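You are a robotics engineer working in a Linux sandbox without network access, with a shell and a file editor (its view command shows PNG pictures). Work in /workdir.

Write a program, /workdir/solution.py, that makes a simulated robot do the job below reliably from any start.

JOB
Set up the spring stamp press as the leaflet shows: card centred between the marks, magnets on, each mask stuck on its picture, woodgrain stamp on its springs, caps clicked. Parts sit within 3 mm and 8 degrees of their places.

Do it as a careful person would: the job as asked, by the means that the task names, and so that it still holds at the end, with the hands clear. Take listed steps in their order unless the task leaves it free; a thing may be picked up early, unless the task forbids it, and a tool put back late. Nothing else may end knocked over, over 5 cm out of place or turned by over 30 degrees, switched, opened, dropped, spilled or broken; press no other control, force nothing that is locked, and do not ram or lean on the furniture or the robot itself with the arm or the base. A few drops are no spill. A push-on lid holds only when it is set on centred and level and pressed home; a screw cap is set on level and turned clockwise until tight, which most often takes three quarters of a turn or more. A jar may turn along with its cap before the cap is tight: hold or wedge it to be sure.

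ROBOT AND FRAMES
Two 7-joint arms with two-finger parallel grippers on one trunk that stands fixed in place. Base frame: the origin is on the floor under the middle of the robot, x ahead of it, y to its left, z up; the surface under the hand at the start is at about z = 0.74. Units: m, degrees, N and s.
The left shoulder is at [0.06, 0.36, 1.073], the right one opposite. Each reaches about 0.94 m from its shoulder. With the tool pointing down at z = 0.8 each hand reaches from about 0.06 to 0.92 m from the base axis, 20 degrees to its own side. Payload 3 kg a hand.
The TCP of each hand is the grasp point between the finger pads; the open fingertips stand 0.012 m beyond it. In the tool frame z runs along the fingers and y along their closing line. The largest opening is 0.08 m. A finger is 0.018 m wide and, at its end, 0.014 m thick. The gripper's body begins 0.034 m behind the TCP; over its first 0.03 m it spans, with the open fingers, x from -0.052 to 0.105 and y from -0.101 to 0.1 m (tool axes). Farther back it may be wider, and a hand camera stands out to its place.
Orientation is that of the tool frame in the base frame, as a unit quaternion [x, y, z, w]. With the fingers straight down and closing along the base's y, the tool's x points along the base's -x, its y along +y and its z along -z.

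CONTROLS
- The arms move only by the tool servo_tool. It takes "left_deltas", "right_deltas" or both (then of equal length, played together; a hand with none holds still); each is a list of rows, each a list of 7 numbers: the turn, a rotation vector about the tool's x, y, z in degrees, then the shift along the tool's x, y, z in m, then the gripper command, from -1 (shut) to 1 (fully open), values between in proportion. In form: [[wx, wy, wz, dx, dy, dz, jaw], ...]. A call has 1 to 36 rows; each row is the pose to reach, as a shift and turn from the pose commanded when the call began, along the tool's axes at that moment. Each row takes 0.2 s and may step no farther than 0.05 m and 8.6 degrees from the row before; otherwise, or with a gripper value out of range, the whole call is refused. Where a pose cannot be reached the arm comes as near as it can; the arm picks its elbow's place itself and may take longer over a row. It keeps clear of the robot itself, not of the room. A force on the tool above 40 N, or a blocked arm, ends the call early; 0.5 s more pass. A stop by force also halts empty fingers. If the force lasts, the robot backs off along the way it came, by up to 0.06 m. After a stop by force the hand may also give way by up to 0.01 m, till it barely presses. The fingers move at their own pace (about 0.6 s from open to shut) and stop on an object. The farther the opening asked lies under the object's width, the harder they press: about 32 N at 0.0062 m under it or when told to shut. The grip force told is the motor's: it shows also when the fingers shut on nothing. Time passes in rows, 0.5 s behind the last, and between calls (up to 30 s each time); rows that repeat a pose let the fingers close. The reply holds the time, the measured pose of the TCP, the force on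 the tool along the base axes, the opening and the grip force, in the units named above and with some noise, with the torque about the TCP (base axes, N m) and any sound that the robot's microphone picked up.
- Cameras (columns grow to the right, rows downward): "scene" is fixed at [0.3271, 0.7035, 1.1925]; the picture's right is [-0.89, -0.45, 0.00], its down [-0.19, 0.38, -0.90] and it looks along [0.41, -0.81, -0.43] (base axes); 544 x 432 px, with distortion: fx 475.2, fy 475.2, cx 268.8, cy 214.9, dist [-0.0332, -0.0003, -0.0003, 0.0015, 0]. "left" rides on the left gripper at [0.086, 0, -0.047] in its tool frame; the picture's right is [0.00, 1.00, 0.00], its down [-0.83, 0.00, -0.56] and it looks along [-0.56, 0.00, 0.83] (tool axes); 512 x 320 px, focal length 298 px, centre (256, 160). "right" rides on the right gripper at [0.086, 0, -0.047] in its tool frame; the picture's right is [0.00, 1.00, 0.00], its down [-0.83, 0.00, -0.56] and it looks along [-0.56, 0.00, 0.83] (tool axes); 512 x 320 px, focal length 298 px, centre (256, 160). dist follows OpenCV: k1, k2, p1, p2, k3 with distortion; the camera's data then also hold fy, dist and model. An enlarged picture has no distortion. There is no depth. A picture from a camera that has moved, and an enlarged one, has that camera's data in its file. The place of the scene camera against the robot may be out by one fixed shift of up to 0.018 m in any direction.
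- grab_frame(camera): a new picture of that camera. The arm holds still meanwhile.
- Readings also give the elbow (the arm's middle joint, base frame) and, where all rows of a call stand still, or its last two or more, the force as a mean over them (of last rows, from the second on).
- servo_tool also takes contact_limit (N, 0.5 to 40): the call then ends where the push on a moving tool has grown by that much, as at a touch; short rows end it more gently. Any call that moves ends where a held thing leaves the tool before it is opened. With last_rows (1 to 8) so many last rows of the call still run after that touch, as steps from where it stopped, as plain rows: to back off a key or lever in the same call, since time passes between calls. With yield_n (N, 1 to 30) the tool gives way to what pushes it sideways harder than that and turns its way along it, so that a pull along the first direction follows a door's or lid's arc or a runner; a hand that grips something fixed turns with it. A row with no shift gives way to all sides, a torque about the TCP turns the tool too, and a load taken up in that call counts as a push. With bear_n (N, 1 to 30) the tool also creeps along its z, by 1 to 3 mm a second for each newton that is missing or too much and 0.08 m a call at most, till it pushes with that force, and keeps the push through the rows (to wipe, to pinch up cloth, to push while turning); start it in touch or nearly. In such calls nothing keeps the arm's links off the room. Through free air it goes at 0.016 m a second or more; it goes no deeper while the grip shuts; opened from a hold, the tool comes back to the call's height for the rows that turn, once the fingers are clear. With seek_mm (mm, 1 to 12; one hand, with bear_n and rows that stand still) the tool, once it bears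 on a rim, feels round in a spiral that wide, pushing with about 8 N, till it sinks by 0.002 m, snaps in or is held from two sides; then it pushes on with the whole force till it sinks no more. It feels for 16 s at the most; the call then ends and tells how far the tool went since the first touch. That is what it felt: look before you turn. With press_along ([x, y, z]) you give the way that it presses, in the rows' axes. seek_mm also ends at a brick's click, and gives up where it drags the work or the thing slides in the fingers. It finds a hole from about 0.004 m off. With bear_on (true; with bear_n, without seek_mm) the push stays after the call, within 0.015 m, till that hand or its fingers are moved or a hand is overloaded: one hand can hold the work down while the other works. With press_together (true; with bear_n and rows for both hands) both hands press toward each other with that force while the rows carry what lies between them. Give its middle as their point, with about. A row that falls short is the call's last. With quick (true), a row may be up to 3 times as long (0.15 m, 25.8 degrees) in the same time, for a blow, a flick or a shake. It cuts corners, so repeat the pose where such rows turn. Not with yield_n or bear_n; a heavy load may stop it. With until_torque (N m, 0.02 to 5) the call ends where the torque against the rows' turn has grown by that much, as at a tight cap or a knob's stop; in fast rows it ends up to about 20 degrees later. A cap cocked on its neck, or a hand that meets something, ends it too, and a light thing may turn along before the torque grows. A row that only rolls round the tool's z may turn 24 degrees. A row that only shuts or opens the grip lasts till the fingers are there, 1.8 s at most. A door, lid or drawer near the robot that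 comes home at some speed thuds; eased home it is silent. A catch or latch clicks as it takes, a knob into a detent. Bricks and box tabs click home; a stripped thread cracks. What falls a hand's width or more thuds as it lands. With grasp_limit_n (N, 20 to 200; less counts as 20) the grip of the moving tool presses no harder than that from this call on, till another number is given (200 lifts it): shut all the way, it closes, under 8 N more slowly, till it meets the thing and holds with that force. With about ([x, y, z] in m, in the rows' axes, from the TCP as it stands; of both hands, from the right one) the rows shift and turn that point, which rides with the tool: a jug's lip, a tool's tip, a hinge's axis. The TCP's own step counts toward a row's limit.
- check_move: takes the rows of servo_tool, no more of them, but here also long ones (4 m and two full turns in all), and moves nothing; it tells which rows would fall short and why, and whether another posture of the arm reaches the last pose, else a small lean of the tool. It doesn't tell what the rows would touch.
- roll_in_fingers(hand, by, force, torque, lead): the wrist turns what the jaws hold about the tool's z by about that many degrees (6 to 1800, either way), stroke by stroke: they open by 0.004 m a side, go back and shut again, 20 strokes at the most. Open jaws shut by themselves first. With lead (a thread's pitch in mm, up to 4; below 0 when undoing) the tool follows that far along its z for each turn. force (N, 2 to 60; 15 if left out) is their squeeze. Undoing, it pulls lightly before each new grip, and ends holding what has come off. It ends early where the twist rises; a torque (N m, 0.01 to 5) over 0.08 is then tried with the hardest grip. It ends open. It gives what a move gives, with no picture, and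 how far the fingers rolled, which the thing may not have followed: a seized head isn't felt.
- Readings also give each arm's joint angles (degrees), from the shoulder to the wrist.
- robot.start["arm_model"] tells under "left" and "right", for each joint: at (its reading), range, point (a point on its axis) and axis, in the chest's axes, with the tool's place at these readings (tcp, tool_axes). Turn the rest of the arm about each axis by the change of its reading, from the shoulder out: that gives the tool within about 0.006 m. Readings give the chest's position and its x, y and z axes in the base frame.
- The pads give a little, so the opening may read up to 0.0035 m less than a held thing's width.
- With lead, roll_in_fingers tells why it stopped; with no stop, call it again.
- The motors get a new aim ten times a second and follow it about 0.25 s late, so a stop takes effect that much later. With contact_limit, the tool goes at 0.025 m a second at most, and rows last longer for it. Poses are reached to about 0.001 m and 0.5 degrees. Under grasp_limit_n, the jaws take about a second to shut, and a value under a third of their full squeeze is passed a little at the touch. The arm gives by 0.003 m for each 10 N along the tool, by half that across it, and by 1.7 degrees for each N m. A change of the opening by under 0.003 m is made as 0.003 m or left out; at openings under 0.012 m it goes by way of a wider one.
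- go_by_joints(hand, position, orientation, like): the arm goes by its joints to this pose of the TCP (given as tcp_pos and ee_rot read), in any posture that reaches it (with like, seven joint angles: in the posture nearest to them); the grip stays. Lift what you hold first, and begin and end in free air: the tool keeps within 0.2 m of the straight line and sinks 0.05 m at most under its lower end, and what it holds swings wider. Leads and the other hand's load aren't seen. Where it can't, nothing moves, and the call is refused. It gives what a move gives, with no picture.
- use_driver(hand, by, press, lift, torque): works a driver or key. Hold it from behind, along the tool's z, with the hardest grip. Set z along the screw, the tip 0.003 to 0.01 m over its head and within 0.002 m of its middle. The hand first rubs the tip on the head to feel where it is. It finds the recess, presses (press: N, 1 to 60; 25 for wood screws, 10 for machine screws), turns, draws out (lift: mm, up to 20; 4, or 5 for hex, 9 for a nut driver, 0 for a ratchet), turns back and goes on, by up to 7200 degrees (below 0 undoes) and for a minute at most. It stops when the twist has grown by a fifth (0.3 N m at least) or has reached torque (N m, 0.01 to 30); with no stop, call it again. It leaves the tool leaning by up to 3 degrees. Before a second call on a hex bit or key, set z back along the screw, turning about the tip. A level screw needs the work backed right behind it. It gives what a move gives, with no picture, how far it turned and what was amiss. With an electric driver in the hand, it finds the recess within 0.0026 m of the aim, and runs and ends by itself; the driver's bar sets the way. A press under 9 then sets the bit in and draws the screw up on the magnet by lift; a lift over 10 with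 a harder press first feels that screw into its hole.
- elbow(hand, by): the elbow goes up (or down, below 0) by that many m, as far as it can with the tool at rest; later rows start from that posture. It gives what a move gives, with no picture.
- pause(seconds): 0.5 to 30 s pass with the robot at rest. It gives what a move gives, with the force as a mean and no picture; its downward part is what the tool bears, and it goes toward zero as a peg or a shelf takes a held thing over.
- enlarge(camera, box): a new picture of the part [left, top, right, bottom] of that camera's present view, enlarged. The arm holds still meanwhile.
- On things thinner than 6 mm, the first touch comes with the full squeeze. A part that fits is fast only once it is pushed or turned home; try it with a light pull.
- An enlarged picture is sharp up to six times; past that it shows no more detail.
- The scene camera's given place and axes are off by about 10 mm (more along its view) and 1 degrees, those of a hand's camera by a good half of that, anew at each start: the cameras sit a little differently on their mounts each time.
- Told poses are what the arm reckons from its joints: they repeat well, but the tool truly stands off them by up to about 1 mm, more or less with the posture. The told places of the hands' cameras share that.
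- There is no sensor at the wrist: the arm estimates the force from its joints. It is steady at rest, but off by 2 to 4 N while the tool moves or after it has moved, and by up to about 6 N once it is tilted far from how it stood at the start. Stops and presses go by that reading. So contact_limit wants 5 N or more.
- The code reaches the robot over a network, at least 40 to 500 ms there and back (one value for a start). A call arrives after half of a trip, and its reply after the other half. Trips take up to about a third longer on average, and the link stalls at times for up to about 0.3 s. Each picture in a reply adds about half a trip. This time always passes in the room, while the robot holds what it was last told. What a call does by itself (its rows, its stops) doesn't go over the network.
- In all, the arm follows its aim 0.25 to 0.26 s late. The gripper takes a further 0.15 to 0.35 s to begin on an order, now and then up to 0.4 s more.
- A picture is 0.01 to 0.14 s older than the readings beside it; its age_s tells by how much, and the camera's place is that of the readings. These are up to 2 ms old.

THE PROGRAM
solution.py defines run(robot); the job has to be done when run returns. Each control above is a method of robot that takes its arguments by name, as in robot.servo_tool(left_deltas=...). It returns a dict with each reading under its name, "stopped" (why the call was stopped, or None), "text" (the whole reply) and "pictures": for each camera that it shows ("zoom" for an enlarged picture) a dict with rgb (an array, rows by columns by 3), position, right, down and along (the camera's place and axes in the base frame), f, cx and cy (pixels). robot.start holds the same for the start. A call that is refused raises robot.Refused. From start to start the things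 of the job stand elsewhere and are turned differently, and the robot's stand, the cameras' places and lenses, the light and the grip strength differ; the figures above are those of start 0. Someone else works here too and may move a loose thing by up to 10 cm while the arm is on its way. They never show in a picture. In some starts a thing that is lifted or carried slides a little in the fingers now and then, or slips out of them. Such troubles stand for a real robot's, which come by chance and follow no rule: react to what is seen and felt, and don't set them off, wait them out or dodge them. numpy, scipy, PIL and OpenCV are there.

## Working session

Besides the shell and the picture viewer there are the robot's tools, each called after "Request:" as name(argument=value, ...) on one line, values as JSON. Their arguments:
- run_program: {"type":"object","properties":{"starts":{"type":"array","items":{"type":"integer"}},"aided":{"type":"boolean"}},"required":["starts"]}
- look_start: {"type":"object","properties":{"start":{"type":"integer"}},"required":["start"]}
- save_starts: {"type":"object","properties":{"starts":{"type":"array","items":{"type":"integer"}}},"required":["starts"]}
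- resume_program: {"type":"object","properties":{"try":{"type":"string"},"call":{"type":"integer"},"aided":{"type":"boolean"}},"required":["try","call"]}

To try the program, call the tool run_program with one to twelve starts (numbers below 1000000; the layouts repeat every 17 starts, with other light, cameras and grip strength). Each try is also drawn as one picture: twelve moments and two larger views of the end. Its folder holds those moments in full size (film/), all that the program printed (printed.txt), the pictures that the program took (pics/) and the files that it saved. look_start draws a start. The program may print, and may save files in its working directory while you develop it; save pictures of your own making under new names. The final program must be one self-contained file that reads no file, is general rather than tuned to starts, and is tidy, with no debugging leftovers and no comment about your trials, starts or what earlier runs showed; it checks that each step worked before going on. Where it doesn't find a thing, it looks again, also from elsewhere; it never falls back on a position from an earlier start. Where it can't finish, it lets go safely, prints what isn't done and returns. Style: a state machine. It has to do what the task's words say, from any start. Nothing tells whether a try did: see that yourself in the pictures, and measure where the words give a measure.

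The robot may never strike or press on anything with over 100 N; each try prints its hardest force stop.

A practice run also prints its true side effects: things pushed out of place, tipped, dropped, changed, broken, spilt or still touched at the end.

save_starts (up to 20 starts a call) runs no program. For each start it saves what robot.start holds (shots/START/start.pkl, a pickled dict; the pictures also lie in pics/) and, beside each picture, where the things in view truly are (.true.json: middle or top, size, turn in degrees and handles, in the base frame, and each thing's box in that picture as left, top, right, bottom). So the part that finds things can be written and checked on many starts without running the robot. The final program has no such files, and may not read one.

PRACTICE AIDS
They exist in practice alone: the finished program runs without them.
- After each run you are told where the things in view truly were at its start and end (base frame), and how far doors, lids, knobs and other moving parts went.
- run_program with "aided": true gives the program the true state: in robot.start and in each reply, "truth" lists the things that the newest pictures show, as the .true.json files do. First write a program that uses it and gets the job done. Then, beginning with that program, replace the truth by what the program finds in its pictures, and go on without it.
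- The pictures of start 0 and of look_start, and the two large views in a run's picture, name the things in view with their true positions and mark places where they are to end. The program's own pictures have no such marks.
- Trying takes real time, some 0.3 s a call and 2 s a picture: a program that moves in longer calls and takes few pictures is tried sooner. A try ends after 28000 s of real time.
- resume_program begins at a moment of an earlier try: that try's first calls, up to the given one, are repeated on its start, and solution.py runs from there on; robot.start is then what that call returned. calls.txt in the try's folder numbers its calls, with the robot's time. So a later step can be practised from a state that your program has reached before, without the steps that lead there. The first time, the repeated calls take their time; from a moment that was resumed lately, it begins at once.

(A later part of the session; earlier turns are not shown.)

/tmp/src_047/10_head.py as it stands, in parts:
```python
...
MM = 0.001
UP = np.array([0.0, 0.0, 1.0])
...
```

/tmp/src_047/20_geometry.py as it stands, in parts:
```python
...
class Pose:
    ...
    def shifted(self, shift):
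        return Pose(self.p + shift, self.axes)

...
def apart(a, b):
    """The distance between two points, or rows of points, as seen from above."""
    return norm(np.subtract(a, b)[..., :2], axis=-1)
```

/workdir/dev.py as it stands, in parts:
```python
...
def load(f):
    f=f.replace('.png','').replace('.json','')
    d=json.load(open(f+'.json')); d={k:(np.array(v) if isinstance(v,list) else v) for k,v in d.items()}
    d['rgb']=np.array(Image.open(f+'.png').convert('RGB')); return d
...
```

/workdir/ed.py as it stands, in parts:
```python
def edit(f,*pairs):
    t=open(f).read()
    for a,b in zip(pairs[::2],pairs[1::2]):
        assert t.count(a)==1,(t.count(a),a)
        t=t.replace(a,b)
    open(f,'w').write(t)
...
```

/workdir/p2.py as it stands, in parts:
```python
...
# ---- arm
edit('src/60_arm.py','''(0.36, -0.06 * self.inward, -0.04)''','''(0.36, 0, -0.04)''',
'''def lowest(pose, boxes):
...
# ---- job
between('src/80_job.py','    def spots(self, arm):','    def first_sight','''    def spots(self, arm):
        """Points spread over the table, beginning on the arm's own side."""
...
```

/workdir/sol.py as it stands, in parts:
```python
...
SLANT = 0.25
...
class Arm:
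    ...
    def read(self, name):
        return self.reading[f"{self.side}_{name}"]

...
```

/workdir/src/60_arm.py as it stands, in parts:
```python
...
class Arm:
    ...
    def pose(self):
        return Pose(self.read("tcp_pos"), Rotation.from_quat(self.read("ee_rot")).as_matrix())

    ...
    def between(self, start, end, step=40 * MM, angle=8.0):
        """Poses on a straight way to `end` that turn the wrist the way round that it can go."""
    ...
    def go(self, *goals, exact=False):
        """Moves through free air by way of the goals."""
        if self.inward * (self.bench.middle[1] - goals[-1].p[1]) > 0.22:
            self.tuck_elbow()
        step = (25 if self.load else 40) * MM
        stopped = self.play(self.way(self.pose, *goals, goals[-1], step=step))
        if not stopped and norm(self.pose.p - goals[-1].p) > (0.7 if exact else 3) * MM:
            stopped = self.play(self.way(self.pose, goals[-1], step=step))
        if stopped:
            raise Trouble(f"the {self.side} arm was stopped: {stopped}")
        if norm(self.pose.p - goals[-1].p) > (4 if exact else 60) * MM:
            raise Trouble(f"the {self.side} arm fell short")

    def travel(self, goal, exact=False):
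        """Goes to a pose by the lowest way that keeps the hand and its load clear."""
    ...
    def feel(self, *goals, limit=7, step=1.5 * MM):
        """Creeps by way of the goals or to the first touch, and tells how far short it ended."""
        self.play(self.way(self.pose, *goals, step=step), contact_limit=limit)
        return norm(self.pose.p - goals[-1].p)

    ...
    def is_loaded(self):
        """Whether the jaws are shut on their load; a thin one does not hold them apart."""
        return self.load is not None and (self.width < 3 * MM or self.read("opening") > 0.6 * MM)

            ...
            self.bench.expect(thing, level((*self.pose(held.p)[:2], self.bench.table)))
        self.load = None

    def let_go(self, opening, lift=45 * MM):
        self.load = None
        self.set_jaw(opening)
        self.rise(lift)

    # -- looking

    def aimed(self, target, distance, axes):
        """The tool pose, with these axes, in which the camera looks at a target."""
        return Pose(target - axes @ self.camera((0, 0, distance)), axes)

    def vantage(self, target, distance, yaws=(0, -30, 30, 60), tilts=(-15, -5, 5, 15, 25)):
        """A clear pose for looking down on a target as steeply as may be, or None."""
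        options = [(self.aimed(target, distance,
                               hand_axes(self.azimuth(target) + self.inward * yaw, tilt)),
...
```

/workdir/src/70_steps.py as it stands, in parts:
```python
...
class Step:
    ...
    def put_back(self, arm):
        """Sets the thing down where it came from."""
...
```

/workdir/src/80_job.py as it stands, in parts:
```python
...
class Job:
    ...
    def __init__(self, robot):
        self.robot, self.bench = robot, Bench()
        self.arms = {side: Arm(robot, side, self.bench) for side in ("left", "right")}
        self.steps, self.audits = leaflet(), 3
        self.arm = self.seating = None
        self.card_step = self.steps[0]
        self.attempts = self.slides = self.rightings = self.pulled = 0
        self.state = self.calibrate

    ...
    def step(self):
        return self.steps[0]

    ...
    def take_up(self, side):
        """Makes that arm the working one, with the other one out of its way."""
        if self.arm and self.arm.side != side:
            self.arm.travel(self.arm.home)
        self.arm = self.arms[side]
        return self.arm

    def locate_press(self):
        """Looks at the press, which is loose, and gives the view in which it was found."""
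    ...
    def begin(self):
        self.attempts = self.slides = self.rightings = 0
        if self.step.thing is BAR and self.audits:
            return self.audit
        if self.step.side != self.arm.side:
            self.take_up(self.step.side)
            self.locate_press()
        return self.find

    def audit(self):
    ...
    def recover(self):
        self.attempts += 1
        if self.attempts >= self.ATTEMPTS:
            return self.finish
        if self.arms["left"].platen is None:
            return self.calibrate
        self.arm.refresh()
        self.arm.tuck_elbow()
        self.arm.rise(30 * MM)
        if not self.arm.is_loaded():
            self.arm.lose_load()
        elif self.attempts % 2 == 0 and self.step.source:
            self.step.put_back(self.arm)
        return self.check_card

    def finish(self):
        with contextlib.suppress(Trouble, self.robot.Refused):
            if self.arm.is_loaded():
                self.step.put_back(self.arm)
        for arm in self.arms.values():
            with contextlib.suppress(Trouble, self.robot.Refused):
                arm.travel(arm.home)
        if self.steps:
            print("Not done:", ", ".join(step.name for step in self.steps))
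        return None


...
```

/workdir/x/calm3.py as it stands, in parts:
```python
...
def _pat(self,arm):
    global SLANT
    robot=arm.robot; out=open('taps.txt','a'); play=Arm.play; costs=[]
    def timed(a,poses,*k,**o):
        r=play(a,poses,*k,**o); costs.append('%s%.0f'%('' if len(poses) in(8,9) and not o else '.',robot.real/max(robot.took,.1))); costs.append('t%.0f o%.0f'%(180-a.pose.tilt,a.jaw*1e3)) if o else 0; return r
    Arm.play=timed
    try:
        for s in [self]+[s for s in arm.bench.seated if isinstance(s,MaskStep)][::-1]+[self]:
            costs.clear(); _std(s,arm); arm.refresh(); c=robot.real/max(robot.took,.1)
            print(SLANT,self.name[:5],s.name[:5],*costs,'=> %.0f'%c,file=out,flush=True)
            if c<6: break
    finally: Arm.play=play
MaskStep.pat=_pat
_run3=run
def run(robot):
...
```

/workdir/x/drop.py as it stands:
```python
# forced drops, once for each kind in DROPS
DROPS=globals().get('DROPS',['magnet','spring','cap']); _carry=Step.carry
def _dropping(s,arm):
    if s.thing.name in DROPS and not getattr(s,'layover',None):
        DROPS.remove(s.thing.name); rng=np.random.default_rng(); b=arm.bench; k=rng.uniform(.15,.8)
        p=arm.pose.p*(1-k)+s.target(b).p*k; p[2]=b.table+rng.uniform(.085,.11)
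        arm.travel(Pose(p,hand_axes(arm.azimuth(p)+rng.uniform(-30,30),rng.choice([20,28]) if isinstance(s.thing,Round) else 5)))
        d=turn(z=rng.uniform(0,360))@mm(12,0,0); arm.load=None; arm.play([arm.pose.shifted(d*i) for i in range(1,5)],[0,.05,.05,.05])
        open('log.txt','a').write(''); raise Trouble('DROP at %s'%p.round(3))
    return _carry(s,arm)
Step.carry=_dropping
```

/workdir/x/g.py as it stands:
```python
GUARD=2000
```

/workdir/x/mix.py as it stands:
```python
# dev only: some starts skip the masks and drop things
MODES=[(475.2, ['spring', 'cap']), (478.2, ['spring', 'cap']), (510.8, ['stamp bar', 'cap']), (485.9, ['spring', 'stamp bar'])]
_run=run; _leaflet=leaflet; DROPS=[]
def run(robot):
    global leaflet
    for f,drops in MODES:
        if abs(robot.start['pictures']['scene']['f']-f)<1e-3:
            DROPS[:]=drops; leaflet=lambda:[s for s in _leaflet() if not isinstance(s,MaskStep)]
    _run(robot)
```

```bash
cd /workdir; for r in 046_start30 047_start16 047_start33 047_start22 047_start11 047_start28; do echo $r; grep -A2 -B1 -m1 "begin:maple\|begin:beech" runs/$r/joints.txt | sed 's/|[^|]*|/|/' | cut -c1-120;  done; grep -n "ram\|touch\|lean" runs/047_start16/printed.txt | head; grep -E "^(451|452|453) " runs/047_start16/times.txt;  grep -E "^(43[4-7]) " runs/047_start33/times.txt
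```

```text
046_start30
155 check:near magnet | [0.312, -0.232, 1.2369] [25.7, 45.3, 4.4, 73.8, -2.8, 76.0, 1.9]
157 begin:beech mask | [-0.0321, -0.3901, 1.3849] [9.9, -31.5, -9.8, 155.0, -6.1, 56.3, 4.8]
158 begin:beech mask | [-0.0321, -0.3901, 1.3849] [9.9, -31.5, -9.8, 155.0, -6.1, 56.3, 4.7]
160 find:beech mask | [-0.0321, -0.3901, 1.3849] [9.9, -31.5, -9.8, 155.0, -6.1, 56.3, 4.7]
047_start16
146 check:near magnet | [0.2879, -0.246, 1.2769] [21.5, 37.1, 15.4, 89.1, -9.5, 70.2, 5.6]
148 begin:maple mask | [0.2879, -0.246, 1.2769] [21.5, 37.2, 15.4, 89.1, -9.5, 70.2, 5.6]
149 begin:maple mask | [-0.033, -0.3621, 1.386] [0.6, -31.2, -0.6, 155.1, -0.4, 56.0, 0.2]
150 begin:maple mask | [-0.033, -0.3621, 1.386] [0.6, -31.2, -0.6, 155.1, -0.4, 56.0, 0.2]
047_start33
130 check:near magnet | [0.292, -0.2441, 1.271] [21.9, 38.4, 14.8, 86.0, -9.3, 72.0, 5.3]
132 begin:maple mask | [0.292, -0.2441, 1.271] [21.9, 38.4, 14.8, 85.9, -9.3, 72.0, 5.3]
133 begin:maple mask | [-0.0346, -0.3632, 1.3859] [1.1, -31.5, -1.0, 155.3, -0.7, 55.9, 0.6]
134 begin:maple mask | [-0.034, -0.363, 1.386] [1.1, -31.4, -1.0, 155.2, -0.7, 55.9, 0.6]
047_start22
161 check:near magnet | [0.284, -0.217, 1.2629] [31.6, 39.8, 2.8, 82.8, -1.9, 72.6, 1.5]
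163 begin:maple mask | [-0.03, -0.402, 1.3842] [13.6, -31.7, -13.5, 154.9, -8.5, 56.5, 6.7]
164 begin:maple mask | [-0.03, -0.402, 1.3842] [13.6, -31.6, -13.5, 154.9, -8.5, 56.5, 6.7]
166 find:maple mask | [-0.03, -0.402, 1.3842] [13.6, -31.6, -13.4, 154.9, -8.4, 56.5, 6.8]
047_start11
154 check:near magnet | [0.294, -0.2829, 1.287] [14.1, 34.6, 12.6, 93.3, -7.3, 67.8, 4.2]
156 begin:maple mask | [0.294, -0.2829, 1.287] [14.1, 34.6, 12.6, 93.2, -7.3, 67.8, 4.2]
157 begin:maple mask | [-0.0339, -0.3581, 1.3859] [-0.6, -31.4, 0.6, 155.3, 0.4, 55.9, -0.3]
158 begin:maple mask | [-0.0339, -0.3581, 1.3859] [-0.6, -31.4, 0.6, 155.3, 0.4, 55.9, -0.3]
047_start28
150 check:near magnet | [0.293, -0.277, 1.2859] [15.7, 34.9, 11.4, 92.5, -6.9, 68.5, 4.5]
152 begin:maple mask | [-0.033, -0.3619, 1.3861] [0.6, -31.3, -0.5, 155.3, -0.4, 55.8, 0.2]
153 begin:maple mask | [-0.033, -0.3619, 1.3861] [0.6, -31.3, -0.5, 155.3, -0.4, 55.8, 0.3]
155 find:maple mask | [-0.033, -0.3619, 1.3861] [0.6, -31.2, -0.5, 155.3, -0.3, 55.8, 0.3]
451 finish: elbow 786.2 +1.3 real 1.2
452 finish: servo_tool 787.6 +1.4 real 1.3
453 finish: servo_tool 791.7 +4.1 real 3.7
434 finish: elbow 738.7 +1.3 real 0.8
435 finish: servo_tool 740.1 +1.4 real 1.1
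436 finish: elbow 741.0 +0.9 real 0.7
437 finish: servo_tool 744.6 +3.6 real 2.0
```

```bash
cd /workdir; python3 - <<'E'
from ed import *
edit('src/60_arm.py','''        step = (25 if self.load else 40) * MM
''','''        step = (25 if self.load or apart(goals[-1].p, self.shoulder) < 0.45 else 40) * MM
''','''        """Moves through free air by way of the goals."""
''','''        """Moves through free air by way of the goals; slowly when loaded or folding up."""
''','''    # -- looking
''','''    def set_down(self):
        """Lowers the load onto whatever is below it, and lets go."""
        self.feel(self.pose.shifted(UP * (self.bench.table - self.pose.p[2])), step=2.5 * MM)
        self.let_go(self.width + 14 * MM)

    # -- looking
''')
edit('src/80_job.py','self.arm = self.seating = None','self.arm, self.seating = self.arms["right"], None',
'if self.arm and self.arm.side != side:','if self.arm.side != side:',
'''        if self.step.side != self.arm.side:
            self.take_up(self.step.side)
            self.locate_press()
        return self.find
''','''        return self.find if self.step.side == self.arm.side else self.change_arms

    def change_arms(self):
        self.take_up(self.step.side)
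        self.locate_press()
        return self.find
''','''            self.step.put_back(self.arm)
        return self.check_card
''','''            self.step.put_back(self.arm)
        return self.check_card if self.step.side == self.arm.side else self.change_arms
''')
between('src/80_job.py','    def finish(self):','        if self.steps:\n            print','''    def finish(self):
        """Lets go of anything still held, takes the hand away and tells what is left undone."""
        arm = self.arm
        with contextlib.suppress(Trouble, self.robot.Refused):
            if arm.is_loaded() and self.step.source:
                self.step.put_back(arm)
        with contextlib.suppress(Trouble, self.robot.Refused):
            if arm.is_loaded():
                arm.set_down()
            arm.travel(arm.home.shifted((0.2, 0, 0)))
''')
E
tail -42 src/80_job.py; cat ed.py; cat src/20_geometry.py | head -60
python3 - <<'E'
import pickle
for s in (0,2,7,10,17,19):
    try: print(s,pickle.load(open('/workdir/shots/%d/start.pkl'%s,'rb'))['pictures']['scene']['f'])
    except Exception as e: print(s,e)
E
```

```text
        if step.thing not in self.wanted(self.arm):
            bench.seen.pop(step.thing, None)
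        return self.begin if self.steps else self.finish

    # -- when something has gone wrong

    def retry(self, state):
        self.attempts += 1
        return state if self.attempts < self.ATTEMPTS else self.finish

    def recover(self):
        self.attempts += 1
        if self.attempts >= self.ATTEMPTS:
            return self.finish
        if self.arms["left"].platen is None:
            return self.calibrate
        self.arm.refresh()
        self.arm.tuck_elbow()
        self.arm.rise(30 * MM)
        if not self.arm.is_loaded():
            self.arm.lose_load()
        elif self.attempts % 2 == 0 and self.step.source:
            self.step.put_back(self.arm)
        return self.check_card if self.step.side == self.arm.side else self.change_arms

    def finish(self):
        """Lets go of anything still held, takes the hand away and tells what is left undone."""
        arm = self.arm
        with contextlib.suppress(Trouble, self.robot.Refused):
            if arm.is_loaded() and self.step.source:
                self.step.put_back(arm)
        with contextlib.suppress(Trouble, self.robot.Refused):
            if arm.is_loaded():
                arm.set_down()
            arm.travel(arm.home.shifted((0.2, 0, 0)))
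        if self.steps:
            print("Not done:", ", ".join(step.name for step in self.steps))
        return None


def run(robot):
    Job(robot).run()
def edit(f,*pairs):
    t=open(f).read()
    for a,b in zip(pairs[::2],pairs[1::2]):
        assert t.count(a)==1,(t.count(a),a)
        t=t.replace(a,b)
    open(f,'w').write(t)
def between(f,a,b,new):
    t=open(f).read(); assert t.count(a)==1,(t.count(a),a)
    i=t.index(a); j=t.index(b,i) if b else len(t)
    open(f,'w').write(t[:i]+new+t[j:])
# ---------------------------------------------------------------- geometry

def turn(x=0.0, y=0.0, z=0.0):
    return Rotation.from_rotvec([x, y, z], degrees=True).as_matrix()


def turn_of(matrix):
    return Rotation.from_matrix(matrix).as_rotvec(degrees=True)


def wrap(angle):
    return (angle + 180.0) % 360.0 - 180.0


def heading(vector):
    return np.degrees(np.arctan2(vector[1], vector[0]))


def mm(*values):
    return np.array(values, float) * MM


class Pose:
    """A frame. Calling it carries points from that frame into its parent frame."""

    def __init__(self, p=(0.0, 0.0, 0.0), axes=None):
        self.p = np.array(p, float)
        self.axes = np.eye(3) if axes is None else axes

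    def __call__(self, points):
        return np.asarray(points) @ self.axes.T + self.p

    def __mul__(self, other):
        return Pose(self(other.p), self.axes @ other.axes)

    def local(self, points):
        return (np.asarray(points) - self.p) @ self.axes

    def inverse(self):
        return Pose(-self.p @ self.axes, self.axes.T)

    def shifted(self, shift):
        return Pose(self.p + shift, self.axes)

    def nudged(self, step):
        """Shifted along (mm) and turned about (degrees) its own axes."""
        return self * Pose(np.asarray(step[:3]) * MM, turn(*step[3:]))

    @property
    def yaw(self):
        return heading(self.axes[:, 0])

    @property
    def tilt(self):
        return np.degrees(np.arccos(np.clip(self.axes[2, 2], -1, 1)))


def level(p, yaw=0.0):
    return Pose(p, turn(z=yaw))

0 475.2
2 478.2
7 510.8
10 485.9
17 [Errno 2] No such file or directory: '/workdir/shots/17/start.pkl'
19 [Errno 2] No such file or directory: '/workdir/shots/19/start.pkl'
```

```bash
cd /workdir; python3 - <<'E'
t=open('x/calm3.py').read()
t=t[:t.index('_run3=run')].replace('    global SLANT\n','')
open('x/calm4.py','w').write(t)
open('x/mix.py','w').write('''# dev only: some starts skip the masks and drop things
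MODES=[(475.2, ['spring', 'cap']), (478.2, ['spring', 'cap']), (510.8, ['maple mask', 'small acorn mask'])]
_run=run; _leaflet=leaflet; DROPS=[]
def run(robot):
    global leaflet
    for f,drops in MODES:
        if abs(robot.start['pictures']['scene']['f']-f)<1e-3:
            DROPS[:]=drops; leaflet=lambda d=drops:[s for s in _leaflet() if not isinstance(s,MaskStep) or s.name in d]
    _run(robot)
''')
E
./build x/dev.py x/log.py x/calm4.py x/mix.py x/drop.py x/g.py; python3 -m pyflakes sol.py 2>&1 | head; (N=130 timeout 200 python3 fake.py 040_start2 2>&1 | tail -12 | cut -c1-200)
```

```text
python3.13: No module named pyflakes
Traceback (most recent call last):
  File "/workdir/fake.py", line 30, in <module>
    try: J.state=J.state()
                 ~~~~~~~^^
  File "/workdir/sol.py", line 1944, in change_arms
    self.locate_press()
    ~~~~~~~~~~~~~~~~~^^
  File "/workdir/sol.py", line 1920, in locate_press
    last = level((*bench.press.p[:2], arm.platen), bench.press.yaw)
                   ^^^^^^^^^^^^^
AttributeError: 'NoneType' object has no attribute 'p'
```

```bash
cd /workdir; cat fake.py; (N=130 timeout 200 python3 fake.py 040_start2 2>&1 | head -20 | cut -c1-200)
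```

```text
# offline smoke test: kinematic robot that hands back the nearest logged picture. usage: python3 fake.py 039_start9 [module]
import sys,pickle,numpy as np,importlib,time,os
from scipy.spatial.transform import Rotation as R
class Fake:
    class Refused(Exception): pass
    def __init__(s,run):
        s.log=[e for e in pickle.load(open('/workdir/runs/%s/data.pkl'%run,'rb'))['log'] if 'tool' in e]; s.start=pickle.load(open('/workdir/shots/%s/start.pkl'%(int(run.split('start')[1])%17),'rb')); s.r={k:v for k,v in s.start.items() if k!='pictures'}; s.i=0; s.n=0
    def out(s,**k): s.n+=1; s.r['clock']+=.5; return dict(s.r,stopped=None,**k)
    def servo_tool(s,**k):
        h='left' if 'left_deltas' in k else 'right'; rows=np.array(k[h+'_deltas']); d=rows[-1]; q=R.from_quat(s.r[h+'_ee_rot'])
        z=np.vstack([np.zeros(7),rows]); assert np.linalg.norm(np.diff(z[:,3:6],axis=0),axis=1).max()<.05 and max(np.degrees((R.from_rotvec(a[:3],degrees=True).inv()*R.from_rotvec(b[:3],degrees=True)).magnitude()) for a,b in zip(z,z[1:]))<8.6
        s.r[h+'_tcp_pos']=list(s.r[h+'_tcp_pos']+q.apply(d[3:6])); s.r[h+'_ee_rot']=list((q*R.from_rotvec(d[:3],degrees=True)).as_quat()); s.r['clock']+=.2*len(rows)
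        s.r[h+'_opening']=(d[6]+1)*.04 if d[6]>-1 or not s.width() else s.width()-.0005; return s.out()
    width=staticmethod(lambda:0)
    def pause(s,**k): return s.out()
    def pic(s,h,zoom):
        q=R.from_quat(s.r[h+'_ee_rot']); c=[(np.linalg.norm(e['tool'][0]-s.r[h+'_tcp_pos'])+.1*(q.inv()*R.from_matrix(e['tool'][1])).magnitude()+.0004*abs(i-s.i)+.03*(zoom and e['pic']['f']<320),i) for i,e in enumerate(s.log) if e['side']==h and (zoom or e['pic']['f']<320)]
        s.i=min(c)[1]; return s.log[s.i]['pic']
    def grab_frame(s,camera): return s.out(pictures={camera:s.pic(camera,0)})
    def enlarge(s,camera,box): return s.out(pictures={'zoom':s.pic(camera,1)})
if __name__=='__main__':
    import sol; f=Fake(sys.argv[1]); J=sol.Job(f); f.width=lambda:J.arm.width if J.arm and J.arm.load else 0
    old=sol.Arm.feel
    def feel(a,*g,**k): old(a,*g,**k); return .008 if a.platen is None else .001
    sol.Arm.feel=feel; seq=[]; J.ATTEMPTS=3
    while J.steps:
        J.state=J.calibrate if J.arm is None else J.begin
        while J.state and J.state.__name__!='finish':
            seq.append(J.state.__name__[:5])
            try: J.state=J.state()
            except sol.Trouble as t: seq.append('!'+str(t)[-22:]); J.state=J.recover
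        if J.steps: seq.append('SKIP '+J.steps.pop(0).name); J.bench.card=J.bench.card or sol.level((0,0,.001)); J.arm.load=None
    J.finish(); print(' '.join(seq).replace('find pick carry seat check check begin','OK')[:int(os.environ.get('N',1500))])
Traceback (most recent call last):
  File "/workdir/fake.py", line 30, in <module>
    try: J.state=J.state()
                 ~~~~~~~^^
  File "/workdir/sol.py", line 1944, in change_arms
    self.locate_press()
    ~~~~~~~~~~~~~~~~~^^
  File "/workdir/sol.py", line 1920, in locate_press
    last = level((*bench.press.p[:2], arm.platen), bench.press.yaw)
                   ^^^^^^^^^^^^^
AttributeError: 'NoneType' object has no attribute 'p'
```

```bash
cd /workdir; sed -i 's/J.calibrate if J.arm is None/J.calibrate if not seq/; s/    def pause(s,\*\*k): return s.out()/&\n    elbow=pause/' fake.py; (N=700 timeout 280 python3 fake.py 040_start2 2>&1 | tail -8 | cut -c1-700)
```

```text
                     ~~~~~~~~~~~~~~~~~~~~~^^^^^^^^^^^^^^^^^^
  File "/workdir/fake.py", line 20, in grab_frame
    def grab_frame(s,camera): return s.out(pictures={camera:s.pic(camera,0)})
                                                            ~~~~~^^^^^^^^^^
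  File "/workdir/fake.py", line 19, in pic
    s.i=min(c)[1]; return s.log[s.i]['pic']
        ~~~^^^
ValueError: min() iterable argument is empty
```

```bash
cd /workdir; ls -la runs/0[23]*/data.pkl | awk '{print $5,$9}' | sort -rn | head -3; (N=700 timeout 280 python3 fake.py 026_start1 2>&1 | tail -6 | cut -c1-700)
```

```text
39258021 runs/021_start1/data.pkl
36778642 runs/026_start1/data.pkl
30843906 runs/025_start1/data.pkl
    self.seen[thing] = sorted(shown + kept, key=lambda pose: not self.on_press(pose.p))
                                                                 ~~~~~~~~~~~~~^^^^^^^^
  File "/workdir/sol.py", line 939, in on_press
    return (abs(self.press.local(point)[:2]) < mm(85, 118)).all()
                ^^^^^^^^^^^^^^^^
AttributeError: 'NoneType' object has no attribute 'local'
```

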